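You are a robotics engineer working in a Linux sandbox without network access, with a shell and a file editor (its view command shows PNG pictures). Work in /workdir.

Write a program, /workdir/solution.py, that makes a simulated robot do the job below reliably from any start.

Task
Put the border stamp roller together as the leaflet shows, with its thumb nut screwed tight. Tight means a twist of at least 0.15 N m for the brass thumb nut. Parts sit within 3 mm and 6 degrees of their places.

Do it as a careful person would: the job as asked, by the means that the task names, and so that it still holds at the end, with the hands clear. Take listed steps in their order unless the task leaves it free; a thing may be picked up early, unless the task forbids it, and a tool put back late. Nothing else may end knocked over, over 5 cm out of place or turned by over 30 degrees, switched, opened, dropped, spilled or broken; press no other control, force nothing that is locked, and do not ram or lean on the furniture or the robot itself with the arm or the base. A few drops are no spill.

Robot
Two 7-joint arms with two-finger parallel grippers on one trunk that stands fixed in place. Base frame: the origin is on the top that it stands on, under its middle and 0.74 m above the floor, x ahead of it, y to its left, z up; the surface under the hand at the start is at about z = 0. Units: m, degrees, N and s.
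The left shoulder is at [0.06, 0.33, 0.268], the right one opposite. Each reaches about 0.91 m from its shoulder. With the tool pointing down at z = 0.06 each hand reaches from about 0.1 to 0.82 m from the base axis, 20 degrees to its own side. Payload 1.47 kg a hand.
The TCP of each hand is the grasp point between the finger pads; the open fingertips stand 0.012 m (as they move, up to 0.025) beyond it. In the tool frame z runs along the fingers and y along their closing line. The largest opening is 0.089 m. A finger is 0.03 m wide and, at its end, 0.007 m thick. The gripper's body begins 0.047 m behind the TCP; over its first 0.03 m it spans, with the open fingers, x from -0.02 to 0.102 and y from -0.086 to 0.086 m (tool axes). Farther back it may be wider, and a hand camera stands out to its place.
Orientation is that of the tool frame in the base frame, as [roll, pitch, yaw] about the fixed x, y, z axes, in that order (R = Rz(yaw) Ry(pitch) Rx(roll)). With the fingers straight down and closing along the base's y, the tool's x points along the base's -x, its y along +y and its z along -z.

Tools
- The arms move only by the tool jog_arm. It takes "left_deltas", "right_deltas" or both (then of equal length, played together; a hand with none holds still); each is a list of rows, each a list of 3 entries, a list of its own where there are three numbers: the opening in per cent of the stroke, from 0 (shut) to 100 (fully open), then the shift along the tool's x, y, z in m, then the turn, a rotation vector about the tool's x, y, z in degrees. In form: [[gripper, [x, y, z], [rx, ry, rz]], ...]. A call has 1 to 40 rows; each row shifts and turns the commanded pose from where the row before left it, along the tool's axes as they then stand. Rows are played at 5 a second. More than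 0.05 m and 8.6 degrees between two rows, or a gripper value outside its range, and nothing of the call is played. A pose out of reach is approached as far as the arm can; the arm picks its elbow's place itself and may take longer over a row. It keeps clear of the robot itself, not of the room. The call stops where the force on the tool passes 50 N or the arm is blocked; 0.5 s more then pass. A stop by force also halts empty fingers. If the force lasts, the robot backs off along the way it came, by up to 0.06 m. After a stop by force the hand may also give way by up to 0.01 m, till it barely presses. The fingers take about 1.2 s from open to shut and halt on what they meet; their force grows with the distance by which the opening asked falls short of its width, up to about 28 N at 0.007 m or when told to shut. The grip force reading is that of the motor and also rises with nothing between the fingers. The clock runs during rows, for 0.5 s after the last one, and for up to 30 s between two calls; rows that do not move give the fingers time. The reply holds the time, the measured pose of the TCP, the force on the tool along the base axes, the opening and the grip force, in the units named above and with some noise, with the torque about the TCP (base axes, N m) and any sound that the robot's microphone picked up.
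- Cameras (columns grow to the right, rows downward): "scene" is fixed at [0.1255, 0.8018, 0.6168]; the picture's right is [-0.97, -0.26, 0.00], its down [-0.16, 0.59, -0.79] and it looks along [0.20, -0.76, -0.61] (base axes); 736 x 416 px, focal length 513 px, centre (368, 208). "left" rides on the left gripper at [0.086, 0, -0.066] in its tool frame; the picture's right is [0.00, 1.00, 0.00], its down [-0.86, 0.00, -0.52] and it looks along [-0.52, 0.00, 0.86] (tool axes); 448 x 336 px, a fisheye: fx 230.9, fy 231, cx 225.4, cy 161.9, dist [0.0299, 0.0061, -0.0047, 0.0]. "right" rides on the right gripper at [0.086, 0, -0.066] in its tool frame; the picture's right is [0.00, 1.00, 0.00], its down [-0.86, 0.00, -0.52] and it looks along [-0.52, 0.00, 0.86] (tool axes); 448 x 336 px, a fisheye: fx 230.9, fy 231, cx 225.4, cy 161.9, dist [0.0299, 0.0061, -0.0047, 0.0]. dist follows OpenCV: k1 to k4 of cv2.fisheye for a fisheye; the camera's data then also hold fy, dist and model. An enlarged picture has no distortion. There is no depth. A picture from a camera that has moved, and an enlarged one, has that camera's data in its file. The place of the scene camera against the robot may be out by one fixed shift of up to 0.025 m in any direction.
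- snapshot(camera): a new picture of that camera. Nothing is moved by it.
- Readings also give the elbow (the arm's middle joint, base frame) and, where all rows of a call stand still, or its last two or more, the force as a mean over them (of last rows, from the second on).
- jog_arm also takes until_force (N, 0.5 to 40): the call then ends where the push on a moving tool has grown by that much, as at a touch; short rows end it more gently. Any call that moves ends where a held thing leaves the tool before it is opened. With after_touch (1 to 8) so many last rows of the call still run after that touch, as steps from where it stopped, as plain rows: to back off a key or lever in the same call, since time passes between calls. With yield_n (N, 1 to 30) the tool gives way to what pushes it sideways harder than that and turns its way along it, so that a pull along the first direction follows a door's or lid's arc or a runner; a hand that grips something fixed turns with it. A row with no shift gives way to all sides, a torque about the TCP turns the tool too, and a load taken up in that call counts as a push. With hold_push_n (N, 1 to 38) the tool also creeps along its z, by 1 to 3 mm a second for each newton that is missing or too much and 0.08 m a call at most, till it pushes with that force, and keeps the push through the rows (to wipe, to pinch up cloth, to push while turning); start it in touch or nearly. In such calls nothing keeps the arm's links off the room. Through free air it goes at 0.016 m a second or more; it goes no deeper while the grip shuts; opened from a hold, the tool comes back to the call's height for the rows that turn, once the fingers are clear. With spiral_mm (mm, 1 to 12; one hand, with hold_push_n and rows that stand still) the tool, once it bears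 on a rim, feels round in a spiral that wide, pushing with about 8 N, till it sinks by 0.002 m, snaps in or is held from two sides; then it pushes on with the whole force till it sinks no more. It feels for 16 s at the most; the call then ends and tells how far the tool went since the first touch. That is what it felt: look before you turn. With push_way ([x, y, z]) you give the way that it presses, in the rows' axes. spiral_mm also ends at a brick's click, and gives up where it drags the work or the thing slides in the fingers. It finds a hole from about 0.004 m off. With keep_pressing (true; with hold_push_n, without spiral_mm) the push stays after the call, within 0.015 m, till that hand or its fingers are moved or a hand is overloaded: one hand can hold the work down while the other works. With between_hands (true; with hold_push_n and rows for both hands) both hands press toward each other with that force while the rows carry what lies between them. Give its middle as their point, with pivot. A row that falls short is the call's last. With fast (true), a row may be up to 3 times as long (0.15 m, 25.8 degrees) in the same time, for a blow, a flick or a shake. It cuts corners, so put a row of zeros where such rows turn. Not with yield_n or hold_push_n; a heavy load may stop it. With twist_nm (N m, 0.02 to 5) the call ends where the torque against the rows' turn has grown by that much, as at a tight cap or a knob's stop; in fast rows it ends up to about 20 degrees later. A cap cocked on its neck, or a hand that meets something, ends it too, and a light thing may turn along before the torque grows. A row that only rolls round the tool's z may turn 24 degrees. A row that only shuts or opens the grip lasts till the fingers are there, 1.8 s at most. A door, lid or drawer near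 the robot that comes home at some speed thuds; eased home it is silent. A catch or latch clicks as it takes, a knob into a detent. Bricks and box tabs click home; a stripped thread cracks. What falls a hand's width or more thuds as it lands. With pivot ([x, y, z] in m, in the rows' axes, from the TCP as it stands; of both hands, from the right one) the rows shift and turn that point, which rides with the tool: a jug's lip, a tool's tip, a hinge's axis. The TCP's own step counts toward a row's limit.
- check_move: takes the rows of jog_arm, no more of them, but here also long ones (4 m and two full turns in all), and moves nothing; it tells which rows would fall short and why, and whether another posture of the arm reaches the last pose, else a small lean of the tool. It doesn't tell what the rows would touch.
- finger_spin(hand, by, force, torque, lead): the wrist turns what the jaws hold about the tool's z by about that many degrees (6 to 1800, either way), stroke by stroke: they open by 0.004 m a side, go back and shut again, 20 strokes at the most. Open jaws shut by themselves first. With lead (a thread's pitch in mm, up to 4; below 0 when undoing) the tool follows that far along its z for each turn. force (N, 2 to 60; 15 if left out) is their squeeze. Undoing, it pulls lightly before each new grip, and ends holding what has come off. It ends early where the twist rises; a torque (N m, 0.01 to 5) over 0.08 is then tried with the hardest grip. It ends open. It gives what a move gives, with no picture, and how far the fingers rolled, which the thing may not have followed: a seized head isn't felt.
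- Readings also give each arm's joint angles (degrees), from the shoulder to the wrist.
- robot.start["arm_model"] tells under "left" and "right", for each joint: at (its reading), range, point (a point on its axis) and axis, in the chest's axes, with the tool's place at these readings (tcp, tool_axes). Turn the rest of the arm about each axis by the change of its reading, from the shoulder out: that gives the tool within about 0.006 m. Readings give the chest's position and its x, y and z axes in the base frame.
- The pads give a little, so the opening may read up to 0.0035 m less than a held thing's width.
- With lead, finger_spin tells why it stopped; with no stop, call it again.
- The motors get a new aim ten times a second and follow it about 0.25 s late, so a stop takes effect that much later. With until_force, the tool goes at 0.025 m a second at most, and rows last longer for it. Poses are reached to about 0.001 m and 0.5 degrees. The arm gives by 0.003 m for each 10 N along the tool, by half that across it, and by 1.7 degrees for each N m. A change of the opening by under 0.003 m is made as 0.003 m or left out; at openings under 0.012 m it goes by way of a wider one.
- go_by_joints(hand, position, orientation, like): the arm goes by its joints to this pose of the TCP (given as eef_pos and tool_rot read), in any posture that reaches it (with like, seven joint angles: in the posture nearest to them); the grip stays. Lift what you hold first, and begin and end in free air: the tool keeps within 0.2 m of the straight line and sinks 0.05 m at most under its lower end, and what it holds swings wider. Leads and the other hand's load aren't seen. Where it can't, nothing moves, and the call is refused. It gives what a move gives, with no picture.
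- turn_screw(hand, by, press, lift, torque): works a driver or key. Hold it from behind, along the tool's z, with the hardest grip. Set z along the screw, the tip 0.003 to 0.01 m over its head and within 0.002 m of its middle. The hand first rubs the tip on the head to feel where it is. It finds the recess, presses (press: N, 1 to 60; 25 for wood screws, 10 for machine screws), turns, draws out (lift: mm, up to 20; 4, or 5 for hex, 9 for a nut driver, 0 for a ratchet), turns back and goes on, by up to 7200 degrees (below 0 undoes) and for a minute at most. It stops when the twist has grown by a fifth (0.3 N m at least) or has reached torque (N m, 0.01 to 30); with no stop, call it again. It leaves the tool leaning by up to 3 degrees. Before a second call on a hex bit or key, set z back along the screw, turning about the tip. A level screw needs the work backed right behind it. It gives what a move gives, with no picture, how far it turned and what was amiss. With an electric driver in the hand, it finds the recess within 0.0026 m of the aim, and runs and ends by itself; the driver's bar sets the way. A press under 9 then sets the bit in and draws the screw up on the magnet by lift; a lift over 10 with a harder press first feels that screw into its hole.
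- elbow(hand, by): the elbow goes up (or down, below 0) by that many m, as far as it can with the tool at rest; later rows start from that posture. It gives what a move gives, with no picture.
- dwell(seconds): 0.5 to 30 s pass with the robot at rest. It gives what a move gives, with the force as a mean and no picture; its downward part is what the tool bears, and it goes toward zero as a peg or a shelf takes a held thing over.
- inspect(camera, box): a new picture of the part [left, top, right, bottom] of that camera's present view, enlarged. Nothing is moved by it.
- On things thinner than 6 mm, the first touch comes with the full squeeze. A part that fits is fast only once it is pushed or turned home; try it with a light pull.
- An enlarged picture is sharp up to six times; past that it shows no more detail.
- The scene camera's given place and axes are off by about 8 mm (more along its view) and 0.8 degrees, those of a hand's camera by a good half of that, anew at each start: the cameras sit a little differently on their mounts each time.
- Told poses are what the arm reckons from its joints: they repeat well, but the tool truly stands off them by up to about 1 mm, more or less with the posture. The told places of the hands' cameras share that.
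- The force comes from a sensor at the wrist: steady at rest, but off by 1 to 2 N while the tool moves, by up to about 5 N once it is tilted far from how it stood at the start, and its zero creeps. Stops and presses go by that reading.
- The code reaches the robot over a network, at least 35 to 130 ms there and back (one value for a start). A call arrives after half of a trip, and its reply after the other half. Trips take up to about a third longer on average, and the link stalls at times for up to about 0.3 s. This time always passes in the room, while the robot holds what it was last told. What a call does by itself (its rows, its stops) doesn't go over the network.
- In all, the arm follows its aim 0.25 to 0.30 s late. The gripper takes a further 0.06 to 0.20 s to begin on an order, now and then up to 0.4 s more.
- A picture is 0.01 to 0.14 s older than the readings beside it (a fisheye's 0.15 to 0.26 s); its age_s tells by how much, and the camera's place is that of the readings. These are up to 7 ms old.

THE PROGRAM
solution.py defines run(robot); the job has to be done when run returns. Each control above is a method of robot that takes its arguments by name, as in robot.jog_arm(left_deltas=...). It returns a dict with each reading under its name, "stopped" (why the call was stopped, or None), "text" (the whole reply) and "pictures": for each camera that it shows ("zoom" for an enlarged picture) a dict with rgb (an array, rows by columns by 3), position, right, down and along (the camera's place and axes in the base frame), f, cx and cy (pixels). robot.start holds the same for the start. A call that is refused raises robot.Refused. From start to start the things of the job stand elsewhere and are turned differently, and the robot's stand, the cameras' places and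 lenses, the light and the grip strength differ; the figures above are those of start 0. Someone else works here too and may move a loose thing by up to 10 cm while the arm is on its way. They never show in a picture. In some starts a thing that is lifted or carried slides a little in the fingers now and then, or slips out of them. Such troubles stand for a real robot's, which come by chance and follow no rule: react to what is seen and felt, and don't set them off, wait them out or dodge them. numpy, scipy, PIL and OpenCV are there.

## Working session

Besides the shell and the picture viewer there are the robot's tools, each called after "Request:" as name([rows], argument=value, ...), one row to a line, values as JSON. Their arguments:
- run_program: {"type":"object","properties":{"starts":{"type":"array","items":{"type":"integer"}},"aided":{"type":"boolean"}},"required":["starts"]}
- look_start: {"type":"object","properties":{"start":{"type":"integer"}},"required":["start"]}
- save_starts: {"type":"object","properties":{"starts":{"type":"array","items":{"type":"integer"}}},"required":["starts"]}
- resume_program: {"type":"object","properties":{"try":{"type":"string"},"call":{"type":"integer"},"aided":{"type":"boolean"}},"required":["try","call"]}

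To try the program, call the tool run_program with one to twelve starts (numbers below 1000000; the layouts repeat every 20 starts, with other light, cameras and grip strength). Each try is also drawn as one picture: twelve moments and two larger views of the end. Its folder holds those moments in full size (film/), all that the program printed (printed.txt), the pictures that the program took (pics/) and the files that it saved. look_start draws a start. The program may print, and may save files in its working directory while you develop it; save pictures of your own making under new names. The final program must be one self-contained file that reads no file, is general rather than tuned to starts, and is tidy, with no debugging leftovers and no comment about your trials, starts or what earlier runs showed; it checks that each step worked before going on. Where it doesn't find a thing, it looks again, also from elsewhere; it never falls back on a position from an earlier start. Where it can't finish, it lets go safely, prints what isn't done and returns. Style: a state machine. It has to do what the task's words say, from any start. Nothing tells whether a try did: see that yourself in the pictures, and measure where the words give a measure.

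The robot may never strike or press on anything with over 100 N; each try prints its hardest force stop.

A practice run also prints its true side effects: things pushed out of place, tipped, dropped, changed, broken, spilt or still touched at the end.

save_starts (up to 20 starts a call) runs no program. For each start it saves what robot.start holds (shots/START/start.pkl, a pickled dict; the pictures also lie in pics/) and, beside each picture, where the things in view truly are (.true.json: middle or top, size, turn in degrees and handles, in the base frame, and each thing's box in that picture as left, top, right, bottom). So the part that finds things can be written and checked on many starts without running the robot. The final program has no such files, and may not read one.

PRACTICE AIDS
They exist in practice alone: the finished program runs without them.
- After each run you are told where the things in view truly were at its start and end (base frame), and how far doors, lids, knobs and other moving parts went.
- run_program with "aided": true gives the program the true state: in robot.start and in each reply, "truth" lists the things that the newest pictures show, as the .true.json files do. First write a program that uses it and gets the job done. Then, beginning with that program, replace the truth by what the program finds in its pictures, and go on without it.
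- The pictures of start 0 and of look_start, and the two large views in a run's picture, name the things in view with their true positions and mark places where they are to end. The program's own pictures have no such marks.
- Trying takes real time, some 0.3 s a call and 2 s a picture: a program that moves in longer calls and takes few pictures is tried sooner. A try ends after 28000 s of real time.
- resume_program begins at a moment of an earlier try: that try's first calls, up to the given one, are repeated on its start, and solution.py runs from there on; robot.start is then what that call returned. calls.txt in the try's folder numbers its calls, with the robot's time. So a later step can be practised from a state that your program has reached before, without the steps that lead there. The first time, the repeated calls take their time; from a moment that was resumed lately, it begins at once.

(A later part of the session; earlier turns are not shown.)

```bash
cd /workdir/dev; cat mk.sh; cat src/a_head.py src/b_arm.py
```

```text
#!/bin/bash
cd /workdir/dev && cat src/[a-f]_*.py "$@" > ../solution.py && python3 -m py_compile ../solution.py
"""Puts the border stamp roller together as its leaflet shows and screws the thumb nut tight.

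The leaflet's order is: pink wheel, spacer, teal wheel, side plate, thumb nut. The left hand finds
each part with its camera, by fitting the part's outline to enlarged pictures, and sets it onto the
handle's axle. The right hand holds the handle while the left one spins the nut down.
"""
from collections import Counter, namedtuple
from enum import Enum, auto
from functools import partial
from itertools import filterfalse, islice

import cv2
import numpy as np
from scipy.spatial.transform import Rotation

UP = np.array([0.0, 0.0, 1.0])


class Setback(Exception):
    """A step did not work out; the state machine decides how to go on."""


# ---------------------------------------------------------------- poses (4 x 4 matrices)

def pose(position=(0, 0, 0), turn=(0, 0, 0)):
    """The pose with this position and rotation vector (degrees)."""
    result = np.eye(4)
    result[:3, :3] = Rotation.from_rotvec(np.array(turn, float), degrees=True).as_matrix()
    result[:3, 3] = position
    return result


def flat(position, yaw):
    return pose(position, (0, 0, yaw))


def hand_pose(position, heading, lean=0.0):
    """Fingers down and the camera looking along the heading; a lean raises the camera's side."""
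    return flat(position, heading) @ pose(turn=(0, 180, 0)) @ pose(turn=(0, lean, 0))


def shifted(frame, shift):
    return pose(shift) @ frame


def apply(frame, points):
    return np.asarray(points) @ frame[:3, :3].T + frame[:3, 3]


def inverse(frame):
    return np.linalg.inv(frame)


def turn_of(frame):
    return Rotation.from_matrix(frame[:3, :3]).as_rotvec(degrees=True)


def yaw_of(frame):
    return np.degrees(np.arctan2(frame[1, 0], frame[0, 0]))


def tilt_of(frame):
    return np.degrees(np.arccos(np.clip(frame[2, 2], -1, 1)))


def wrap(angle, period=360.0):
    return (angle + period / 2) % period - period / 2


def norm(vectors):
    return np.linalg.norm(vectors, axis=-1)


# ---------------------------------------------------------------- the arms

STROKE = 0.089
SIDE_WALL_Y, BACK_WALL_X = -0.45, 0.68
LEAFLET_SLOPE, LEAFLET_TOP, LEAFLET_HALF_WIDTH = np.radians(56), 0.27, 0.21
CRUISE_Z = 0.088
FAR_SIDE = flat((0.36, 0.08, 0), 0)  # the arms keep off this side of the table until the leaflet is seen

# Balls that wrap an arm at zero joint angles: link, x, outward y, z from the shoulder, radius.
ARM_BALLS = np.array([
    [0, 0, 0, -.25, .065], [0, 0, 0, -.19, .052], [0, 0, 0, -.13, .05], [1, 0, 0, -.06, .05],
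    [2, 0, -.08, 0, .052], [2, 0, 0, 0, .052], [2, 0, -.08, .115, .05], [2, 0, 0, .115, .05],
    [2, 0, 0, .19, .048], [3, .052, 0, .293, .052], [4, .052, .09, .293, .05],
    [4, -.025, .085, .39, .048], [4, -.025, 0, .39, .048], [5, -.025, 0, .48, .045],
    [5, -.025, .06, .56, .032], [5, -.025, .07, .636, .042], [6, -.025, 0, .636, .045],
    [6, -.101, 0, .61, .042], [6, -.101, 0, .70, .042], [7, -.101, 0, .78, .044],
    [7, -.101, .052, .825, .032], [7, -.101, -.052, .825, .032], [7, -.187, 0, .816, .022],
    [7, -.101, .028, .875, .02], [7, -.101, -.028, .875, .02]])
BALL_LINK, BALL_RADIUS = ARM_BALLS[:, 0].astype(int), ARM_BALLS[:, 4]


def tip_reach(opening):
    """How far the fingertips, which swing on links, stand beyond the TCP."""
    return np.sqrt(0.055 ** 2 - (0.0355 - (STROKE - opening) / 2) ** 2) - 0.03


def ball_gap(first, first_radius, second, second_radius):
    """The least gap between two sets of balls, for each posture."""
    square = ((first ** 2).sum(-1)[:, :, None] + (second ** 2).sum(-1)[:, None]
              - 2 * first @ second.transpose(0, 2, 1))
    return (np.sqrt(np.abs(square)) - first_radius[:, None] - second_radius).min((1, 2))


class Chain:
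    """Kinematics of one arm, for many postures (rows of joint angles in radians) at once."""

    def __init__(self, model, chest):
        self.low, self.high = np.radians(model["range"]).T
        self.points = np.array(model["point"]) + chest
        self.axes = np.array(model["axis"]) / norm(model["axis"])[:, None]
        self.tool = pose(np.array(model["tcp"]) + chest)
        self.tool[:3, :3] = Rotation.from_matrix(np.transpose(model["tool_axes"])).as_matrix()
        links = self.links(-np.radians([model["at"]]))
        points, axes = self.joints(links)
        self.points, self.axes, self.tool = points[0], axes[0], links[0, 7] @ self.tool
        self.ball_centres = self.points[0] + ARM_BALLS[:, 1:4] * [1, np.sign(self.points[0, 1]), 1]

    def links(self, postures):
        frames = np.tile(np.eye(4), (len(postures), 8, 1, 1))
        for k in range(7):
            turn = Rotation.from_rotvec(postures[:, k, None] * self.axes[k]).as_matrix()
            frames[:, k + 1, :3, :3] = turn
            frames[:, k + 1, :3, 3] = self.points[k] - turn @ self.points[k]
            frames[:, k + 1] = frames[:, k] @ frames[:, k + 1]
        return frames

    def joints(self, links):
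        turns = links[:, :7, :3, :3]
        return (np.einsum("nkij,kj->nki", turns, self.points) + links[:, :7, :3, 3],
                np.einsum("nkij,kj->nki", turns, self.axes))

    def tools(self, postures):
        return self.links(postures)[:, 7] @ self.tool

    def balls(self, postures):
        links = self.links(postures)[:, BALL_LINK]
        return np.einsum("nkij,kj->nki", links[..., :3, :3], self.ball_centres) + links[..., :3, 3]

    def solve(self, goals, postures):
        """Postures for the goal poses, found from the given ones, and whether each reaches."""
        for _ in range(30):
            links = self.links(postures)
            tools = links[:, 7] @ self.tool
            points, axes = self.joints(links)
            turn = goals[..., :3, :3] @ tools[:, :3, :3].transpose(0, 2, 1)
            error = np.hstack([goals[..., :3, 3] - tools[:, :3, 3],
                               0.25 * Rotation.from_matrix(turn).as_rotvec()])
            if norm(error).max() < 1e-4:
                break
            rates = np.concatenate([np.cross(axes, tools[:, None, :3, 3] - points), 0.25 * axes], 2)
            damped = rates.transpose(0, 2, 1) @ rates + 1e-4 * np.eye(6)
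            step = (rates @ np.linalg.solve(damped, error[..., None]))[..., 0]
            step /= np.maximum(1, np.abs(step).max(1, keepdims=True) / 0.4)
            postures = np.clip(postures + step, self.low + 0.05, self.high - 0.05)
        return postures, norm(error) < 5e-4


class Arm:
    """One arm: its readings, the choice of its postures and its moves."""

    def __init__(self, cell, side):
        self.cell, self.side = cell, side
        self.chain = Chain(cell.robot.start["arm_model"][side], cell.robot.start["chest position"])
        self.other = None
        self.opening, self.aim = STROKE, self.pose
        self.random = np.random.default_rng(0)
        self.camera = Camera(self)

    def reading(self, name):
        return np.array(self.cell.readings[f"{self.side}_{name}"], float)

    @property
    def pose(self):
        turn = Rotation.from_euler("xyz", self.reading("tool_rot"), degrees=True)
        return pose(self.reading("eef_pos"), turn.as_rotvec(degrees=True))

    @property
    def posture(self):
        return np.radians(self.reading("joint angles"))

    @property
    def width(self):
        return float(self.reading("gripper_width"))

    def clearance(self, postures):
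        """The least gap to the walls, the leaflet, the trunk, the other arm and the arm itself."""
        balls, radius = self.chain.balls(postures), BALL_RADIUS
        x, y, z = balls.transpose(2, 0, 1)
        beyond, aside, _ = apply(inverse(self.cell.leaflet_foot), balls).transpose(2, 0, 1)
        leaflet = np.max([z * np.cos(LEAFLET_SLOPE) - beyond * np.sin(LEAFLET_SLOPE), z - LEAFLET_TOP,
                          np.abs(aside) - LEAFLET_HALF_WIDTH], 0)
        trunk = np.hypot(x, y) - np.where(z < 0.14, 0.1, 0.05)
        table = np.where((BALL_LINK > 1) & (BALL_LINK < 7), z - 0.04, 1.0)
        room = np.min([y - SIDE_WALL_Y, BACK_WALL_X - x, leaflet, trunk, table], 0) - radius
        lower, upper = BALL_LINK <= 2, BALL_LINK >= 5
        other = self.other.chain.balls(self.other.posture[None])
        return np.min([room[:, BALL_LINK > 1].min(1), ball_gap(balls, radius, other, radius) - 0.012,
                       ball_gap(balls[:, lower], radius[lower], balls[:, upper], radius[upper])], 0)

    def discomfort(self, postures):
        """Grows near obstacles, joint limits and the wrist's singularity, and with a low elbow."""
        gap = self.clearance(postures)
        margin = np.minimum(postures - self.chain.low, self.chain.high - postures)
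        cost = (np.clip(1 - gap / 0.04, 0, None) ** 2 * 8
                + (np.clip(1 - margin / np.radians([30, 30, 30, 20, 30, 30, 40]), 0, None) ** 2).sum(1) * 6
                + np.clip(1 - np.abs(postures[:, 5]) / 0.6, 0, None) ** 2 * 24
                + 0.5 * postures[:, 1] ** 2 + 0.3 * postures[:, 2] ** 2 + 1.5 * (postures[:, 5] < 0))
        return np.where(gap > 0.004, cost, np.inf)

    def choose(self, options, costs):
        """Picks one of the options, each a run of nearby poses; returns its index and first posture."""
        options, now = np.array(options), self.posture
        count = max(24, 240 // len(options))
        index = np.repeat(np.arange(len(options)), count)
        reach = options[index, 0, :3, 3] - self.chain.points[0]
        seeds = self.random.normal([0, 0, 0, 2.4, 0, 0.8, 0], [0.3, 0.4, 0.7, 0.3, 0.3, 0.2, 1.5],
                                   (len(index), 7))
        seeds[:, 0] += np.arctan2(reach[:, 1], reach[:, 0]) * self.chain.axes[0, 2] - seeds[:, 2]
        seeds[1::2, 4:6] = self.random.choice([-2.6, 2.6], (len(index) // 2, 1)) * [1, 0] + [0, -0.7]
        seeds[::count] = now
        cost, postures, first = np.broadcast_to(costs, len(options))[index].astype(float), seeds, None
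        for step in range(options.shape[1]):
            before = postures
            postures, reached = self.chain.solve(options[index, step], before)
            first = postures if first is None else first
            steady = step == 0 or np.abs(postures - before).max(1) < 1.0
            cost += np.where(reached & steady, self.discomfort(postures) / options.shape[1], np.inf)
        cost += 0.25 * norm((first - now) * [1, 1, 1, 1, 1, 1, 0.4]) + 2 * (first[:, 5] * now[5] < 0)
        best = np.argmin(cost)
        if not np.isfinite(cost[best]):
            raise Setback(f"the {self.side} arm has no clear posture for the place")
        return index[best], first[best]

    def plain_way(self, goal):
        """The straight way to a posture: that of the hand where there is one, else in joint angles."""
        way = np.linspace(self.posture, goal, 17)
        tools = self.chain.tools(way)
        upright = [hand_pose((0, 0, 0), yaw_of(tool) + 180) for tool in tools]
        leans = np.linspace(*(turn_of(inverse(upright[k]) @ tools[k]) for k in (0, -1)), len(way))
        positions = np.linspace(tools[0, :3, 3], tools[-1, :3, 3], len(way))
        goals = [shifted(hand @ pose(turn=lean), position)
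                 for hand, lean, position in zip(upright, leans, positions)]
        straight, reached = self.chain.solve(np.array(goals), way)
        return straight if reached.all() and np.abs(np.diff(straight, 2, 0)).max() < 0.2 else way

    def route(self, goal):
        """A clear way to a posture: the plain one, bent where need be and kept low."""
        plain = self.plain_way(goal)
        share, length = np.linspace(0, 1, len(plain))[:, None], np.abs(goal - plain[0]).max()
        waves = np.hstack([np.sin(np.pi * share), np.sin(2 * np.pi * share)])
        gap_ends, z_ends = self.clearance(plain[[0, -1]]), self.chain.tools(plain[[0, -1]])[:, 2, 3]
        gap_needed = np.minimum(0.025, (gap_ends - 0.004 + 0.03 * length * np.abs(share - [0, 1])).min(1))
        z_needed = min(CRUISE_Z, *z_ends) - 0.006
        bends, spread = np.zeros((1, 2, 7)), 0.1 + 0.1 * length
        for attempt in range(16):
            ways = np.clip(plain + waves @ bends, self.chain.low, self.chain.high)
            heights = self.chain.tools(ways.reshape(-1, 7))[:, 2, 3].reshape(len(ways), -1)
            gaps = self.clearance(ways.reshape(-1, 7)).reshape(len(ways), -1)
            lack = (np.clip(gap_needed - gaps, 0, None) + np.clip(z_needed - heights, 0, None)).sum(1)
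            climb = np.clip(heights.max(1) - z_ends.max(), 0, None)
            order = np.argsort(lack + 0.1 * climb + 0.002 * np.sqrt((bends ** 2).sum((1, 2))))
            if lack[order[0]] < 0.002 and (climb[order[0]] < 0.02 or attempt > 9):
                return ways[order[0]]
            tries = bends[order[:8]].mean(0) + spread * self.random.normal(size=(100, 2, 7)) * [[1], [0.4]]
            bends, spread = np.concatenate([bends[order[:1]], tries]), spread * 0.8
        raise Setback(f"the {self.side} arm has no clear way")

    def visit(self, options, costs=0.0):
        """Travels to the start of the best option, in hops that stay on the planned way."""
        choice, goal = self.choose(options, costs)
        way = self.route(goal)
        while len(way) > 1:
            hop = max(k for k in range(1, len(way)) if k == 1 or self.is_straight(way[:k + 1]))
            way = way[hop:]
            self.aim = self.chain.tools(way[:1])[0]
            angles = Rotation.from_matrix(self.aim[:3, :3]).as_euler("xyz", degrees=True)
            reply = self.cell.call("go_by_joints", hand=self.side, position=self.aim[:3, 3].tolist(),
                                   orientation=angles.tolist(), like=np.degrees(way[0]).tolist())
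            if reply["stopped"]:
                raise Setback(reply["stopped"])
        return choice

    def is_straight(self, way):
        chord = np.linspace(way[0], way[-1], len(way))
        on_way, on_chord = self.chain.tools(way)[:, :3, 3], self.chain.tools(chord)[:, :3, 3]
        line = np.linspace(on_way[0], on_way[-1], len(way))
        return norm(on_way - on_chord).max() < 0.006 and norm(on_way - line).max() < 0.04

    def is_at(self, goal, distance=0.003, angle=2.0):
        miss = inverse(self.pose) @ goal
        return norm(miss[:3, 3]) < distance and norm(turn_of(miss)) < angle

    def jog(self, steps, **options):
        """Plays steps of shift and turn; returns why they were stopped, if they were."""
        rows = [[100 * self.opening / STROKE, list(map(float, shift)), list(map(float, turn))]
                for shift, turn in steps]
        return self.cell.call("jog_arm", **{f"{self.side}_deltas": rows}, **options)["stopped"]

    def approach(self, goal, step, **options):
        """Moves in a straight line, reckoned from the last aim, on which the rows build."""
        change = inverse(self.aim if self.is_at(self.aim, 0.002, 1.0) else self.pose) @ goal
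        shift, turn = change[:3, 3], turn_of(change)
        count = int(np.clip(np.ceil(max(norm(shift) / step, norm(turn) / 7)), 1, 40))
        stopped = self.jog([(apply(pose(turn=-turn * k / count), shift / count), turn / count)
                            for k in range(count)], **options)
        self.aim = self.pose if stopped else goal
        return stopped

    def move(self, goal, step=0.025, **options):
        """A move that has to arrive."""
        stopped = self.approach(goal, step, **options)
        if stopped or not self.is_at(goal, 0.006, 3.0):
            raise Setback(f"the {self.side} hand did not arrive: {stopped or 'out of reach'}")

    def rise(self, height=CRUISE_Z):
        if self.pose[2, 3] < height - 0.002:
            self.move(shifted(self.pose, UP * (height - self.pose[2, 3])), 0.008)

    def settle(self):
        """Waits out the age of the pictures after a move."""
        if not self.cell.at_rest:
            self.cell.call("dwell", seconds=0.6)

    def set_fingers(self, opening):
        self.opening = float(np.clip(opening, 0, STROKE))
        self.jog([((0, 0, 0), (0, 0, 0))])

    def holds(self, width):
        return self.opening == 0 and abs(self.width - width) < 0.004


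class Cell:
    """The robot, its latest readings and the leaflet that its arms have to keep clear of."""

    def __init__(self, robot):
        self.robot, self.readings, self.at_rest = robot, dict(robot.start), False
        self.leaflet_foot = FAR_SIDE
        self.left, self.right = Arm(self, "left"), Arm(self, "right")
        self.left.other, self.right.other = self.right, self.left

    def call(self, control, **arguments):
        try:
            reply = getattr(self.robot, control)(**arguments)
        except self.robot.Refused as refusal:
            raise Setback(f"{control} was refused: {refusal}") from refusal
        self.readings.update(reply)
        self.at_rest = control in ("dwell", "snapshot", "inspect")
        return reply
```

```bash
cd /workdir/dev; cat src/c_vision.py src/d_parts.py
```

```text
# ---------------------------------------------------------------- outlines and their fit to pictures

MM = 0.001

# How the colour changes outward across an edge; ANY takes every change.
ANY, LIGHTER, DARKER = (0, 0, 0), (0.33, 0.33, 0.33), (-0.33, -0.33, -0.33)
OFF_PINK, OFF_TEAL, OFF_GREY = (-1, 1, 0), (1, -1, 0), (1, 0, -1)
OFF_YELLOW, OFF_BRASS = (-1, 0, 1), (1, -2, 1)


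def edge(points, along, tone):
    """Rows of point (given in mm), direction and tone; seen from above, the inside is on the left."""
    return np.hstack(np.broadcast_arrays(np.array(points) * MM, along, np.array(tone, float)))


def line(start, end, tone, count=12):
    along = np.subtract(end, start)
    return edge(np.linspace(start, end, count), along / norm(along), tone)


def ring(radius, z, tone, x=0.0, count=40, middle=0.0, span=360.0):
    angles = np.radians(middle + span * ((np.arange(count) + 0.5) / count - 0.5))
    outward = np.stack([np.cos(angles), np.sin(angles), 0 * angles], 1)
    return edge(radius * outward + [x, 0, z], np.cross(UP, outward), tone)


def oblong(start, end, half_width, z, tone, counts):
    """The sides of a rectangle along x, without its corners."""
    return np.vstack([line((start + 3, -half_width, z), (end - 3, -half_width, z), tone, counts[0]),
                      line((end, 3 - half_width, z), (end, half_width - 3, z), tone, counts[1]),
                      line((end - 3, half_width, z), (start + 3, half_width, z), tone, counts[0]),
                      line((start, half_width - 3, z), (start, 3 - half_width, z), tone, counts[1])])


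def faces(edges, eye):
    """Whether the wall under each point of an outline faces the eye."""
    return (np.cross(edges[:, 3:6], UP) * (eye - edges[:, :3])).sum(1) > 0


def silhouette(edges, depth, eye):
    """The outline of a solid that reaches down from these edges by the depth (mm)."""
    return edges - np.outer(faces(edges, eye), np.eye(9)[2] * depth * MM)


def prism(rim, depth, eye):
    """The edges of a solid under a closed rim, of this depth (mm), as they show from any side."""
    facing, foot, edges = faces(rim, eye), rim - np.eye(9)[2] * depth * MM, []
    for loop, outward in ((rim.copy(), 1), (foot.copy(), -1)):
        side = np.sign(eye[2] - loop[0, 2])
        loop[:, 3:6] *= side
        loop[facing & (side == outward), 6:] = ANY
        edges.append(loop[facing | (side == outward)])
    for k in np.flatnonzero(facing != np.roll(facing, 1)):
        ends = np.array([rim[k, :3], foot[k, :3]]) / MM
        edges.append(line(*(ends if facing[k] else ends[::-1]), rim[k, 6:], 10)[1:-1])
    edges = np.vstack(edges)
    return edges[np.abs(edges[:, 3:6] @ eye) < 0.9 * norm(eye)]


def post(radius, bottom, top, eye, count=10):
    """The two sides of an upright cylinder."""
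    side = radius * np.cross(UP, eye) / norm(eye[:2])
    if norm(eye[:2]) < 0.2 * eye[2]:
        return np.empty((0, 9))
    return np.vstack([line(side + UP * bottom, side + UP * top, ANY, count),
                      line(-side + UP * top, -side + UP * bottom, ANY, count)])


def moved(edges, frame):
    return np.hstack([apply(frame, edges[:, :3]), edges[:, 3:6] @ frame[:3, :3].T, edges[:, 6:]])


def offset_poses(offsets):
    """Poses from rows of shift (mm) and turn (degrees)."""
    frames = np.tile(np.eye(4), (len(offsets), 1, 1))
    frames[:, :3, :3] = Rotation.from_rotvec(offsets[:, 3:], degrees=True).as_matrix()
    frames[:, :3, 3] = offsets[:, :3] * MM
    return frames


def to_pixels(lens, rays):
    """Where rays (camera axes) fall in a plain or a fisheye picture."""
    aside, depth = rays[..., :2], rays[..., 2:]
    if lens.get("model") == "fisheye":
        radius = np.maximum(norm(aside)[..., None], 1e-9)
        angle = np.arctan2(radius, depth)
        plane = aside / radius * angle * np.polyval([*lens["dist"][::-1], 1], np.minimum(angle, 1.3) ** 2)
    else:
        plane = aside / np.maximum(depth, 1e-3)
    return plane * lens["f"] + [lens["cx"] - 0.5, lens["cy"] - 0.5]


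class View:
    """A picture and the pose of the camera that took it."""

    def __init__(self, picture, camera):
        self.lens, self.camera = picture, camera
        image = picture["rgb"].astype(np.float32)
        self.images = {blur: cv2.GaussianBlur(image, (0, 0), blur) for blur in (1, 3, 8)}

    def coarse(self, frame):
        """This view with pixels of half a millimetre at the frame, which smooths knurls and treads."""
        scale = norm((frame - self.camera)[:3, 3]) / (0.5 * MM * self.lens["f"])
        picture = {key: self.lens[key] * scale for key in ("f", "cx", "cy")}
        picture["rgb"] = cv2.resize(self.lens["rgb"], None, fx=scale, fy=scale, interpolation=cv2.INTER_AREA)
        return View(picture, self.camera)

    def project(self, points):
        return to_pixels(self.lens, apply(inverse(self.camera), points))

    def holds(self, pixels, margin=3):
        return ((pixels > margin) & (pixels < np.array(self.images[1].shape[1::-1]) - 1 - margin)).all(-1)

    def colours(self, pixels, blur=1):
        """The colours at a two-dimensional array of pixels."""
        return cv2.remap(self.images[blur], np.clip(pixels, -9, 9999).astype(np.float32), None,
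                         cv2.INTER_LINEAR, borderMode=cv2.BORDER_REPLICATE)

    def trace(self, edges, frames):
        """The pixels and outward normals of the edges, for each of the poses."""
        turns, places = frames[:, :3, :3].transpose(0, 2, 1), frames[:, None, :3, 3]
        pixels = self.project(edges[:, :3] @ turns + places)
        along = self.project((edges[:, :3] + 0.1 * MM * edges[:, 3:6]) @ turns + places) - pixels
        return pixels, along[..., ::-1] * [-1, 1] / (norm(along)[..., None] + 1e-9)

    def contrast(self, pixels, normals, tones, blur=1):
        """How strongly the colour changes across the pixels in the way that the tones expect."""
        change = self.colours(pixels + blur * normals, blur) - self.colours(pixels - blur * normals, blur)
        return np.where(tones.any(-1), (change * tones).sum(-1), 0.5 * norm(change))

    def edge_offsets(self, pixels, normals, tones, reach):
        """How far along each normal the edge lies, and whether there is one."""
        steps = np.arange(-reach, reach + 0.1, 0.5)
        profile = self.contrast(pixels + steps[:, None, None] * normals, normals, tones)
        peak = (profile * (1 - 0.4 * (steps[:, None] / reach) ** 2)).argmax(0).clip(1, len(steps) - 2)
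        before, top, after = (profile[peak + k, np.arange(len(pixels))] for k in (-1, 0, 1))
        finer = 0.25 * (before - after) / np.minimum(before - 2 * top + after, -1e-6)
        return steps[peak] + finer.clip(-1, 1), (np.abs(finer) < 1) & (top > 4) & self.holds(pixels)


Match = namedtuple("Match", "pose support")


def match(views, outline, guess, spread):
    """The pose near the guess at which the outline fits best, and the share of it that is seen.

    The spread tells how far to search along and about the guess's axes (mm, degrees).
    """
    spread = np.array(spread, float)
    sights = [(view, outline(apply(inverse(guess), view.camera[:3, 3]))) for view in views]
    random = np.random.default_rng(0)
    seeds = random.uniform(-1, 1, (1200, 6)) * spread
    seeds = seeds[np.argsort(-agreement(sights, guess @ offset_poses(seeds), (3, 8)))[:16]]
    for scatter, blurs in ((0.16, (3, 8)), (0.08, (3, 8)), (0.04, (3,))):
        tries = seeds + scatter * spread * np.vstack([np.zeros((1, 16, 6)), random.normal(size=(24, 16, 6))])
        scores = agreement(sights, guess @ offset_poses(tries.reshape(-1, 6)), blurs).reshape(-1, 16)
        seeds = tries[scores.argmax(0), range(16)][np.argsort(-scores.max(0))]
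    return max((refine(sights, guess, seed, spread) for seed in (np.zeros(6), *seeds[:4])),
               key=lambda fit: fit.support)


def agreement(sights, frames, blurs):
    """For each of the poses, how well the outline lies on edges of the blurred pictures."""
    score = 0
    for view, edges in sights:
        pixels, normals = view.trace(edges[::2], frames)
        for blur in blurs:
            contrast = view.contrast(pixels, normals, edges[::2, 6:], blur)
            score = score + (contrast / (np.abs(contrast) + 12)).sum(1)
    return score


def refine(sights, guess, offset, spread):
    nudges = np.vstack([np.zeros(6), 0.01 * np.eye(6)])
    for reach in (8, 6, 4, 3, 3, 3):
        frames, rates, misses, found, shown = guess @ offset_poses(offset + nudges), [], [], [], 0
        for view, edges in sights:
            pixels, normals = view.trace(edges, frames)
            miss, seen = view.edge_offsets(pixels[0], normals[0], edges[:, 6:], reach)
            rates.append(((pixels[1:] - pixels[0]) * normals[0]).sum(-1).T / 0.01)
            misses.append(miss)
            found.append(seen)
            shown += view.holds(pixels[0]).sum()
        rates, misses, found = np.vstack(rates), np.hstack(misses), np.hstack(found)
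        step, stiffness = np.zeros(6), (3 / spread) ** 2
        for _ in range(4):
            weights = found / (1 + ((misses - rates @ step) / (0.25 * reach)) ** 2) ** 2
            step = np.linalg.solve(rates.T @ (weights[:, None] * rates) + np.diag(stiffness),
                                   rates.T @ (weights * misses) - stiffness * offset)
        offset = offset + step
    support = (found / (1 + (misses - rates @ step) ** 4)).sum() / max(shown, len(found) / len(sights))
    return Match(guess @ offset_poses(offset[None])[0], support)


def box_round(frame, reach, height):
    """Points round an upright cylinder on the frame."""
    return apply(frame, np.vstack([ring(reach / MM, z, ANY, count=8)[:, :3] for z in (0, height / MM)]))


def finger_outline(eye):
    """The edges of the open fingers that the hand's camera sees against the background."""
    corners = np.array([[-14.25, 44.4, -24], [-14.36, 44.4, 7], [-10, 44.4, 10.45], [11, 44.4, 10.45],
                        [14, 47.5, 11.55], [14, 51, 11.55], [15, 52.17, 9], [15, 52.2, 1],
                        [8, 58.37, -6], [8, 58.5, -25]]).reshape(-1, 2, 3)
    return np.vstack([line(end, start, LIGHTER, 16) for start, end in corners]
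                     + [line(start, end, LIGHTER, 16) for start, end in corners * [1, -1, 1]])


class Camera:
    """The camera on a hand."""

    def __init__(self, arm):
        self.arm, self.lens = arm, arm.cell.robot.start["pictures"][arm.side]
        told = pose(self.lens["position"])
        told[:3, :3] = Rotation.from_matrix(
            np.transpose([self.lens[axis] for axis in ("right", "down", "along")])).as_matrix()
        self.mount, self.calibrated = inverse(arm.pose) @ told, False

    def wide(self):
        self.arm.settle()
        picture = self.arm.cell.call("snapshot", camera=self.arm.side)["pictures"][self.arm.side]
        return View(picture, self.arm.pose @ self.mount)

    def zoom(self, points):
        """An enlarged picture that holds the points."""
        self.arm.settle()
        camera, size = self.arm.pose @ self.mount, np.array(self.lens["rgb"].shape[1::-1])
        pixels = to_pixels(self.lens, apply(inverse(camera), points))
        low = np.clip(pixels.min(0) - 4, 0, size - 40)
        high = np.clip(pixels.max(0) + 4, low + 40, size)
        reply = self.arm.cell.call("inspect", camera=self.arm.side, box=[int(v) for v in (*low, *high)])
        return View(reply["pictures"]["zoom"], camera)

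    def calibrate(self):
        """Finds how the camera truly sits on the hand, from its view of the open fingers."""
        tool = self.arm.pose
        fit = match([self.wide()], finger_outline, tool, (14, 14, 14, 0.5, 0.5, 0.5))
        margins = np.vstack([np.eye(3), -np.eye(3)])[:, None] * 0.004
        views = [self.zoom(np.vstack(finger + margins))
                 for finger in np.split(apply(fit.pose, finger_outline(None)[:, :3]), 2)]
        fit = match(views, finger_outline, fit.pose, (2, 2, 2, 1, 1, 1))
        if fit.support < 0.7:
            raise Setback(f"the {self.arm.side} camera does not see its fingers clearly")
        self.mount, self.calibrated = inverse(fit.pose) @ tool @ self.mount, True


# ---------------------------------------------------------------- the roller's parts
# A part's frame lies in the middle of its underside. The handle's lies under the axle, with x
# toward the grip. A sketch serves to find a thing, an outline to measure it where it lies flat, and
# a solid where it has tumbled. The eye is the camera's place in the thing's frame.

STUD_TOP, PIN_X, BLOCK_TOP, BLOCK_WIDTH, GRIP_WIDTH = 0.049, 0.052, 0.033, 0.0214, 0.026
HANDLE_MIDDLE, NUT_HOME, THREAD_PITCH_MM = 0.076, 0.037, 1.0


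def turned_over(height):
    """The frame of a part of this height (m) that has been turned upside down in its place."""
    return pose(UP * height, (180, 0, 0))


def on_faces(marks, height, eye):
    """Marks that a part of this height (mm) bears on both faces, as far as the eye sees them."""
    rise = (eye[2] - height * MM / 2) / norm(eye)
    marks = marks if rise > 0 else moved(marks, turned_over(height * MM))
    return marks if abs(rise) > 0.15 else marks[:0]


def wheel_outline(height, tone, eye):
    return np.vstack([ring(22.42, height - 0.65, tone, count=80), ring(5.24, height, ANY, count=24)])


def wheel_solid(height, tone, radius, eye):
    return np.vstack([prism(ring(radius, height - 0.7, ANY, count=48), height - 1.4, eye),
                      on_faces(wheel_outline(height, tone, eye)[::2], height, eye)])


def spacer_outline(eye):
    return np.vstack([silhouette(ring(10.9, 5.4, LIGHTER, count=60), 4.7, eye), ring(5.27, 6, ANY, count=30)])


def spacer_solid(eye):
    return np.vstack([prism(ring(10.9, 5.7, LIGHTER), 5.4, eye),
                      on_faces(ring(5.27, 6, ANY, count=12), 6, eye)])


def nut_outline(eye):
    rim = ring(11.64, 13.2, OFF_YELLOW, count=48)
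    flanks = rim.copy()
    flanks[:, 3:6] += 0.45 * np.cross(rim[:, 3:6], UP) * np.tile([[-1], [1]], (24, 1))
    flanks[:, 2] = silhouette(rim, 8.5, eye)[:, 2]
    return np.vstack([flanks, ring(3.36, 14, ANY, count=28)])


def nut_solid(eye):
    collar = prism(ring(7, 4, ANY, count=20), 3.7, eye)
    toward_head = collar[:, :2] + eye[:2] / eye[2] * (0.004 - collar[:, 2:3])
    return np.vstack([prism(ring(11.64, 13.6, OFF_BRASS), 9.3, eye),
                      collar[(norm(toward_head) > 0.012) | (eye[2] < 0)],
                      on_faces(ring(3.36, 14, ANY, count=12), 14, eye)])


def plate_outline(eye):
    half = np.vstack([line((-32, -11.05, 4), (32, -11.05, 4), ANY, 24),
                      line((39.05, -5, 4), (39.05, 5, 4), ANY, 8), ring(3.14, 4, ANY, x=26, count=24)])
    return np.vstack([half, moved(half, flat((0, 0, 0), 180))])


def plate_solid(eye):
    holes = np.vstack([ring(3.14, 4, ANY, x=x, count=10) for x in (-26, 26)])
    return np.vstack([prism(oblong(-39, 39, 11, 4, ANY, (20, 6)), 4, eye), on_faces(holes, 4, eye)])


Sketch = namedtuple("Sketch", "edges contrast yaws", defaults=[(0,)])
PLATE_SKETCH = Sketch(np.vstack([oblong(-39, 39, 11, 4, OFF_GREY, (8, 3)),
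                                 *(ring(3, 4, np.divide(LIGHTER, 4), x=x, count=6) for x in (-26, 26))]),
                      0.02, range(0, 180, 6))

# seat: where the part comes to rest on the handle (the nut: on the start of the thread)
# tip: the height of the fingertips over its underside
# chance: the most support that its outline finds where the part is not
Part = namedtuple("Part", "name width length height seat tip chance outline solid sketch")
PINK = Part("pink wheel", 0.052, 0.052, 0.012, seat=pose(UP * 0.004), tip=0.002, chance=0.45,
            outline=partial(wheel_outline, 12, OFF_PINK), solid=partial(wheel_solid, 12, OFF_PINK, 24.5),
            sketch=Sketch(ring(22, 12, OFF_PINK, count=16), 0.2))
SPACER = Part("spacer", 0.022, 0.022, 0.006, seat=pose(UP * 0.016), tip=-0.0005, chance=0.39,
              outline=spacer_outline, solid=spacer_solid, sketch=Sketch(ring(11, 6, LIGHTER, count=12), 0.3))
TEAL = Part("teal wheel", 0.052, 0.052, 0.010, seat=pose(UP * 0.022), tip=0.002, chance=0.45,
            outline=partial(wheel_outline, 10, OFF_TEAL), solid=partial(wheel_solid, 10, OFF_TEAL, 25.2),
            sketch=Sketch(ring(22, 10, OFF_TEAL, count=16), 0.2))
PLATE = Part("side plate", 0.022, 0.078, 0.004, seat=pose((PIN_X / 2, 0, BLOCK_TOP)), tip=-0.001, chance=0.53,
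             outline=plate_outline, solid=plate_solid, sketch=PLATE_SKETCH)
NUT = Part("thumb nut", 0.024, 0.024, 0.014, seat=pose(UP * 0.043), tip=0.003, chance=0.42,
           outline=nut_outline, solid=nut_solid, sketch=Sketch(ring(12, 12, OFF_YELLOW, count=12), 0.3))
PARTS = (PINK, SPACER, TEAL, PLATE, NUT)

# The tops of the peg and the two bars on which these parts lie in their tray, in the parts' frames.
RESTS = {SPACER.name: ring(7, 0, ANY, count=12),
         PLATE.name: np.vstack([oblong(x - 4, x + 4, 15, 0, ANY, (2, 8)) for x in (-18, 18)])}

HANDLE_SKETCH = Sketch(np.vstack([oblong(38, 66, 11, 30, OFF_GREY, (3, 3)),
                                  line((80, -13, 14), (165, -13, 14), OFF_YELLOW, 6),
                                  line((165, 13, 14), (80, 13, 14), OFF_YELLOW, 6),
                                  ring(13, 14, OFF_YELLOW, x=165, count=3, span=150)]),
                       0.05, range(0, 360, 4))
TRAY_SKETCH = Sketch(oblong(-84, 84, 94, 10, OFF_GREY, (8, 8)), 0.15, range(0, 180, 3))
LEAFLET_SKETCH = Sketch(np.vstack([line((0, 205, 3), (0, -205, 3), OFF_GREY, 24),
                                   line((10, -210, 18), (30, -210, 48), OFF_GREY, 3),
                                   line((30, 210, 48), (10, 210, 18), OFF_GREY, 3)]),
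                        0.07, np.arange(-36, 36, 1.5))


def tray_outline(eye):
    return silhouette(oblong(-84, 84, 94, 6, OFF_GREY, (24, 24)), -10, eye)


def roller_outline(fitted):
    """The outline of the handle with so many parts on it."""
    def outline(eye):
        edges = [ring(2.87, 40, DARKER, x=51.95, count=20)]
        if fitted == 0:
            edges += [ring(16, 4, OFF_GREY, middle=180, span=180),
                      line((1, -16, 4), (34, -13.5, 4), OFF_GREY), line((34, 13.5, 4), (1, 16, 4), OFF_GREY)]
        else:
            top = PARTS[min(fitted, 4) - 1]
            edges.append(moved(top.outline(apply(inverse(top.seat), eye)), top.seat))
        if fitted < 4:
            block = oblong(38.3, 65.6, 10.7, 32.1, LIGHTER, (12, 12))
            edges.append(block[~faces(block, eye)])
        else:
            edges.append(ring(22.42, 31.35, OFF_TEAL, middle=180, span=280))
        if fitted < 5:
            return np.vstack([*edges, ring(2.0, 49, ANY, count=16), post(2.9, 39, 46, eye)])
        edges = np.vstack(edges)
        return edges[norm(edges[:, :2]) > 0.018]
    return outline
```

```bash
cd /workdir/dev; cat src/e_bench.py
```

```text
# ---------------------------------------------------------------- the rough search of the table

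TUMBLES = [pose(turn=UP * yaw) @ pose(turn=(0, tilt, 0))
           for tilt, count in zip(range(0, 181, 30), (1, 6, 10, 12, 10, 6, 1))
           for yaw in range(0, 360, 360 // count)]
ROLLS = [pose(turn=UP * yaw) @ pose(turn=(roll, 0, 0))
         for yaw in range(0, 180, 30) for roll in range(-60, 91, 30)]


class Plan:
    """The table as seen from above, made from a wide picture."""

    CELL, BORDER = 0.002, 112

    def __init__(self, view):
        self.view, self.layers = view, {}
        self.ground = np.indices((510, 760)).transpose(1, 2, 0) * self.CELL + [-0.19, -0.67]
        inner = self.ground[self.BORDER:-self.BORDER, self.BORDER:-self.BORDER]
        self.places = np.dstack([inner, 0 * inner[..., 0]])
        self.open = view.holds(view.project(self.places))

    def layer(self, z, tone):
        """The log colours on a level, weighed by a tone, so that shadows and colour casts drop out."""
        key = (z, *tone)
        if key not in self.layers:
            pixels = self.view.project(np.dstack([self.ground, np.full(self.ground.shape[:2], z)]))
            tints = np.log(self.view.colours(pixels) + 10) @ np.float32(tone)
            self.layers[key] = np.where(self.view.holds(pixels, 0), tints, np.nan)
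        return self.layers[key]

    def votes(self, edges, contrast):
        """For each place, how well the edges agree with the picture there (at most 1)."""
        total, (rows, columns) = 0, self.open.shape
        for edge_row in edges:
            layer = self.layer(round(edge_row[2], 3), edge_row[6:])
            across = 3 * MM * np.cross(edge_row[3:6], UP)[:2]
            corners = np.round((edge_row[:2] + [across, -across]) / self.CELL).astype(int) + self.BORDER
            outer, inner = (layer[i:i + rows, j:j + columns] for i, j in corners)
            change = np.where(np.isnan(outer - inner), 0, outer - inner)
            total = total + change / (np.abs(change) + contrast)
        return total / len(edges)

    def candidates(self, sketch, z=0.0, apart=0.025, least=0.33):
        """The poses at which the sketch fits the open part of the table, best first."""
        votes = np.array([self.votes(moved(sketch.edges, flat(UP * z, yaw)), sketch.contrast)
                          for yaw in sketch.yaws])
        score, best_yaw = np.where(self.open, votes.max(0), 0), votes.argmax(0)
        while score.max() > least:
            cell = np.unravel_index(score.argmax(), score.shape)
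            yield flat(self.places[cell] + UP * z, sketch.yaws[best_yaw[cell]])
            score[norm(self.places - self.places[cell]) < apart] = 0

    def details(self, z):
        """The fine detail of the colours on a level, which soft shadows lack."""
        inner = np.s_[self.BORDER:-self.BORDER]
        colours = np.dstack([self.layer(z, tone)[inner, inner] for tone in np.eye(3)])
        return np.nan_to_num(cv2.GaussianBlur(colours, (0, 0), 1) - cv2.GaussianBlur(colours, (0, 0), 4))

    def arrivals(self, earlier, z, size):
        """The places on a level at which a thing of this size has turned up since an earlier plan."""
        now, before = self.details(z), earlier.details(z)
        news = np.clip(norm(now - before) * (norm(now) > norm(before)) - 0.03, 0, 0.2) * self.open
        while news.any():
            score = cv2.GaussianBlur(news, (0, 0), 0.3 * size / self.CELL)
            place = self.places[np.unravel_index(score.argmax(), score.shape)]
            for _ in range(3):
                near = norm(self.places - place) < 0.6 * size + 0.003
                place = np.average(self.places[near], 0, news[near] + 1e-9)
            news[near] = 0
            yield pose(place + UP * z)

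    def close(self, frame, start, end, half_width):
        """Leaves a rectangle out of further searches."""
        self.open &= gap_to_oblong(self.places, frame, start, end, half_width) > 0

    def close_leaflet(self, foot):
        """Leaves out what the leaflet covers in the picture."""
        eye, places = (apply(inverse(foot), points) for points in (self.view.camera[:3, 3], self.places))
        normal = [-np.sin(LEAFLET_SLOPE), 0, np.cos(LEAFLET_SLOPE)]
        share = eye @ normal / np.maximum((eye - places) @ normal, 0.01)
        aside = eye[1] + share * (places[..., 1] - eye[1])
        self.open &= (places[..., 0] < -0.015) | (np.abs(aside) > LEAFLET_HALF_WIDTH + 0.02)


def gap_to_oblong(points, frame, start, end, half_width):
    """How far the points lie outside a rectangle along the frame's x."""
    local = apply(inverse(frame), points)
    return np.maximum(np.abs(local[..., 0] - (start + end) / 2) - (end - start) / 2,
                      np.abs(local[..., 1]) - half_width)


def top_edge(part, place):
    """Points round the upper edge of a part."""
    radius, z = part.width / 2 / MM, part.height / MM
    shape = oblong(-39, 39, radius, z, ANY, (16, 4)) if part is PLATE else ring(radius, z, ANY)
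    return apply(place, shape[:, :3])


def middle_of(part, place):
    return apply(place, UP * part.height / 2)


def right_side_up(part, place):
    """Only the nut has an upper side of its own; the other parts are the same either way up."""
    return place if part is NUT or tilt_of(place) < 90 else place @ turned_over(part.height)


def best_of(fits):
    return max(fits, key=lambda fit: fit.support)


def match_tumbled(views, part, spot):
    """The fit of a part near the spot, however it is turned."""
    turns = ROLLS if part is PLATE else [turn for turn in TUMBLES if part is NUT or tilt_of(turn) < 100]
    spin = 18 if part is PLATE else 0.1
    rough = [match(views, part.solid, spot @ turn @ pose(-UP * part.height / 2), (8, 8, 8, 18, 18, spin))
             for turn in turns]
    return best_of(match(views, part.solid, fit.pose, (2, 2, 2, 8, 8, spin / 4))
                   for fit in sorted(rough, key=lambda fit: -fit.support)[:4])


def first_seen(fits, support):
    return next((fit.pose for fit in fits if fit.support > support), None)


class Bench:
    """What lies where on the table, and the room that this leaves."""

    def __init__(self, cell):
        self.cell, self.camera = cell, cell.left.camera
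        self.trays, self.rests, self.handle, self.loose, self.fitted = [], {}, None, {}, 0
        self.vacant = []  # spots at which a close look did not show the next part
        self.latest, self.earlier = None, None  # the newest overview, and the one before the last lift

    def sight_roller(self, guess, doubt):
        """The fit of the roller within the doubt (mm) of the guess."""
        guess = flat(guess[:3, 3] * [1, 1, 0] + UP * 0.0005, yaw_of(guess))
        view = self.camera.zoom(box_round(guess @ pose((0.022, 0, 0)), 0.048 + doubt * MM, STUD_TOP))
        return match([view], roller_outline(self.fitted), guess, (doubt, doubt, 1, 0.1, 0.1, 5))

    def sight_part(self, part, guess, doubt, tilt=0.3):
        """The fit of a part within the doubt (mm along x, y, z) of the guess, also tried aslant."""
        view = self.camera.zoom(box_round(guess, part.length / 2 + (max(doubt[:2]) + 2) * MM, part.height))
        if tilt_of(guess) > 30:
            spin = 6 if part is PLATE else 0.1
            return match([view.coarse(guess)], part.solid, guess, (*doubt, 6, 6, spin))
        turn = 9 if part is PLATE or part is NUT else 0.1
        fit = match([view], part.outline, guess, (*doubt, tilt, tilt, turn))
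        aslant = match([view], part.outline, guess, (*doubt, 25, 25, turn)) if fit.support < 0.9 else fit
        return aslant if aslant.support > fit.support + 0.1 and tilt_of(aslant.pose) < 38 else fit

    def sight_on_seat(self, part):
        return self.sight_part(part, shifted(self.handle @ part.seat, 0.006 * UP), (5, 5, 14), 2)

    def sight_plate_across_roller(self):
        view = self.camera.zoom(box_round(self.handle @ PLATE.seat, 0.07, 0.01))
        rough = best_of(match([view], PLATE.outline, self.handle @ pose((x, 0, BLOCK_TOP), UP * yaw),
                              (24, 24, 4, 6, 6, 18)) for x in (0, 40) for yaw in range(0, 180, 30))
        return match([view], PLATE.outline, rough.pose, (3, 3, 3, 12, 12, 3))

    def is_vacant(self, spot):
        return any(norm((spot - other)[:3, 3] * [1, 1, 0.4]) < 0.01 for other in self.vacant)

    def is_over_roller(self, spot):
        return gap_to_oblong(spot[:3, 3], self.handle, -0.026, 0.066, 0.026) < 0

    def fits_on_roller(self, part, plan):
        yield self.sight_plate_across_roller() if part is PLATE else self.sight_on_seat(part)
        for guess in islice(filter(self.is_over_roller, plan.candidates(part.sketch, BLOCK_TOP)), 1):
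            yield self.sight_part(part, guess, (9, 9, 9))

    def find_part(self, part, plan):
        """Where a part lies flat, on the table or, if it is the next one, on the roller; else None."""
        is_next, guesses = part is PARTS[self.fitted], plan.candidates(part.sketch, 0.008)
        guesses = islice(filterfalse(self.is_vacant, guesses) if is_next else guesses, 4)
        place = first_seen((self.sight_part(part, guess, (9, 9, 9)) for guess in guesses), 0.65)
        if place is None and is_next and self.handle is not None:
            return first_seen(self.fits_on_roller(part, plan), part.chance + 0.1)
        return place

    def likely_spots(self, part, plans):
        """Where the middle of a part that is not seen lying flat may be, best first."""
        level, eye, spots = part.width / 2 + 0.004, self.latest.view.camera[:3, 3], []
        arrivals = self.latest.arrivals(self.earlier, level, part.length)
        for spot in islice(filterfalse(self.is_vacant, arrivals), 4):
            higher = shifted(spot, (eye - spot[:3, 3]) * 0.028 / (eye[2] - level))
            spots += [spot, higher] if self.is_over_roller(higher) else [spot]
        for plan in plans:
            plan.close(self.handle, -0.016, 0.18, 0.012)
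            guesses = islice(filterfalse(self.is_vacant, plan.candidates(part.sketch, 0.008)), 1)
            spots += [pose((*guess[:2, 3], 0.016)) for guess in guesses]
        return spots

    def find_fixtures(self, plan):
        """Notes the trays and the leaflet; says whether the leaflet was found."""
        fits = (match([plan.view], tray_outline, guess, (6, 6, 0.3, 0.1, 0.1, 3))
                for guess in islice(plan.candidates(TRAY_SKETCH, apart=0.17), 2))
        self.trays = max([fit.pose for fit in fits if fit.support > 0.5], self.trays, key=len)
        foot = next(plan.candidates(LEAFLET_SKETCH, least=0.48), None)
        if foot is not None:
            self.cell.leaflet_foot = foot
        return foot is not None

    def find_roller_and(self, parts, plan):
        """Says whether the roller and the first of the parts were found."""
        plan.close_leaflet(self.cell.leaflet_foot)
        for arm in (self.cell.left, self.cell.right):
            plan.close(pose(arm.chain.points[0]), -1, 0.07, 0.07)
        if self.handle is None:
            guesses = islice(plan.candidates(HANDLE_SKETCH), 4)
            self.handle = first_seen((self.sight_roller(guess, 9) for guess in guesses), 0.33)
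        for part in parts:
            if part.name not in self.loose:
                place = self.find_part(part, plan)
                if place is None:
                    continue
                self.loose[part.name] = right_side_up(part, place)
            plan.close(self.loose[part.name], -part.length / 2, part.length / 2, part.width / 2)
        return self.handle is not None and all(part.name in self.loose for part in parts[:1])

    def note_overview(self, plan):
        self.latest, self.earlier = plan, self.earlier or plan

    def note_lift(self, part, place):
        """Keeps in mind what a part that was just taken lay on, and how the table looked."""
        del self.loose[part.name]
        self.earlier, self.vacant = self.latest, []
        if part.name in RESTS and place[2, 3] > 0.011:
            self.rests.setdefault(part.name, apply(place, RESTS[part.name][:, :3]))

    def obstacles(self, but=None):
        """Points along the upper edges of the trays' rims and rests and of the loose parts."""
        rims = [apply(tray, oblong(-89 + inset, 89 - inset, 99 - inset, 17, ANY, (36, 40))[:, :3])
                for tray in self.trays for inset in (0, 4)]
        parts = [top_edge(part, self.loose[part.name]) for part in PARTS
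                 if part is not but and part.name in self.loose]
        return np.vstack([np.ones((1, 3)), *rims, *parts, *self.rests.values()])

    def roller_points(self):
        """Points along the upper edges of the roller."""
        edges = np.vstack([oblong(-16, 38, 16, 4, ANY, (10, 6)), oblong(38, 66, 11, 33, ANY, (6, 4)),
                           oblong(66, 178, 13, 28, ANY, (22, 5)), ring(5, 33, ANY, count=8),
                           ring(3, 49, ANY, count=6), ring(3, 41, ANY, x=52, count=6)])
        parts = [top_edge(part, part.seat) for part in PARTS[:self.fitted]]
        return apply(self.handle, np.vstack([edges[:, :3], *parts]))

    def surroundings(self, part):
        return np.vstack([self.obstacles(but=part), self.roller_points()])

    def way_out(self, part):
        """The short slide that takes a loose part farthest from its neighbours."""
        end, points = (part.length - part.width) / 2, self.surroundings(part)[:, None, :2]
        spine = apply(self.loose[part.name], np.linspace((-end, 0, 0), (end, 0, 0), 7))
        return max((apply(flat((0, 0, 0), yaw), (0.022, 0, 0)) for yaw in range(0, 360, 15)),
                   key=lambda slide: sum(norm(points - (spine + share * slide)[:, :2]).min() / share
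                                         for share in (0.3, 1)))

    def free_place(self, with_roller):
        """The spot of bare table that lies farthest from everything."""
        spots = np.array([(x, y, 0) for x in np.arange(0.2, 0.42, 0.01) for y in np.arange(-0.1, 0.3, 0.01)])
        points = np.vstack([self.obstacles(), self.roller_points()]) if with_roller else self.obstacles()
        gaps = [norm(spots[:, None, :2] - points[:, :2]).min(1),
                -apply(inverse(self.cell.leaflet_foot), spots)[:, 0] - 0.03,
                norm((spots - self.cell.left.chain.points[0])[:, :2]) - 0.17,
                *(gap_to_oblong(spots, tray, -0.09, 0.09, 0.1) for tray in self.trays)]
        return spots[np.min(gaps, 0).argmax()]

    def is_near_seat(self, part):
        miss = (self.loose[part.name] - self.handle @ part.seat)[:3, 3]
        return norm(miss[:2]) < 0.005 and miss[2] < 0.006

    def work_room(self, handle, points):
        """The least margin that a place of the handle leaves for both arms' work."""
        axle, yaw = handle[:3, 3], yaw_of(handle)
        before = -apply(inverse(self.cell.leaflet_foot) @ handle, [(0, 0, 0), (0.26, 0, 0)])[:, 0]
        from_arm = norm((axle - self.cell.left.chain.points[0])[:2])
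        return min(gap_to_oblong(points, handle, -0.03, 0.185, 0.04).min(), before[0] - 0.1, before[1] - 0.01,
                   axle[0] - 0.22, axle[1] - 0.04, from_arm - 0.21, (yaw + 85) * MM, (-10 - yaw) * MM)

    def best_workplace(self):
        points = self.obstacles()
        places = [flat((x, y, 0), yaw) for x in np.arange(0.23, 0.38, 0.01)
                  for y in np.arange(0.05, 0.25, 0.01) for yaw in range(-80, -10, 5)]
        return max(places, key=lambda place: self.work_room(place, points))

    def roller_is_badly_placed(self, but):
        points = self.obstacles(but)
        best_room = self.work_room(self.best_workplace(), points)
        return self.work_room(self.handle, points) < min(0, best_room - 0.012)
```

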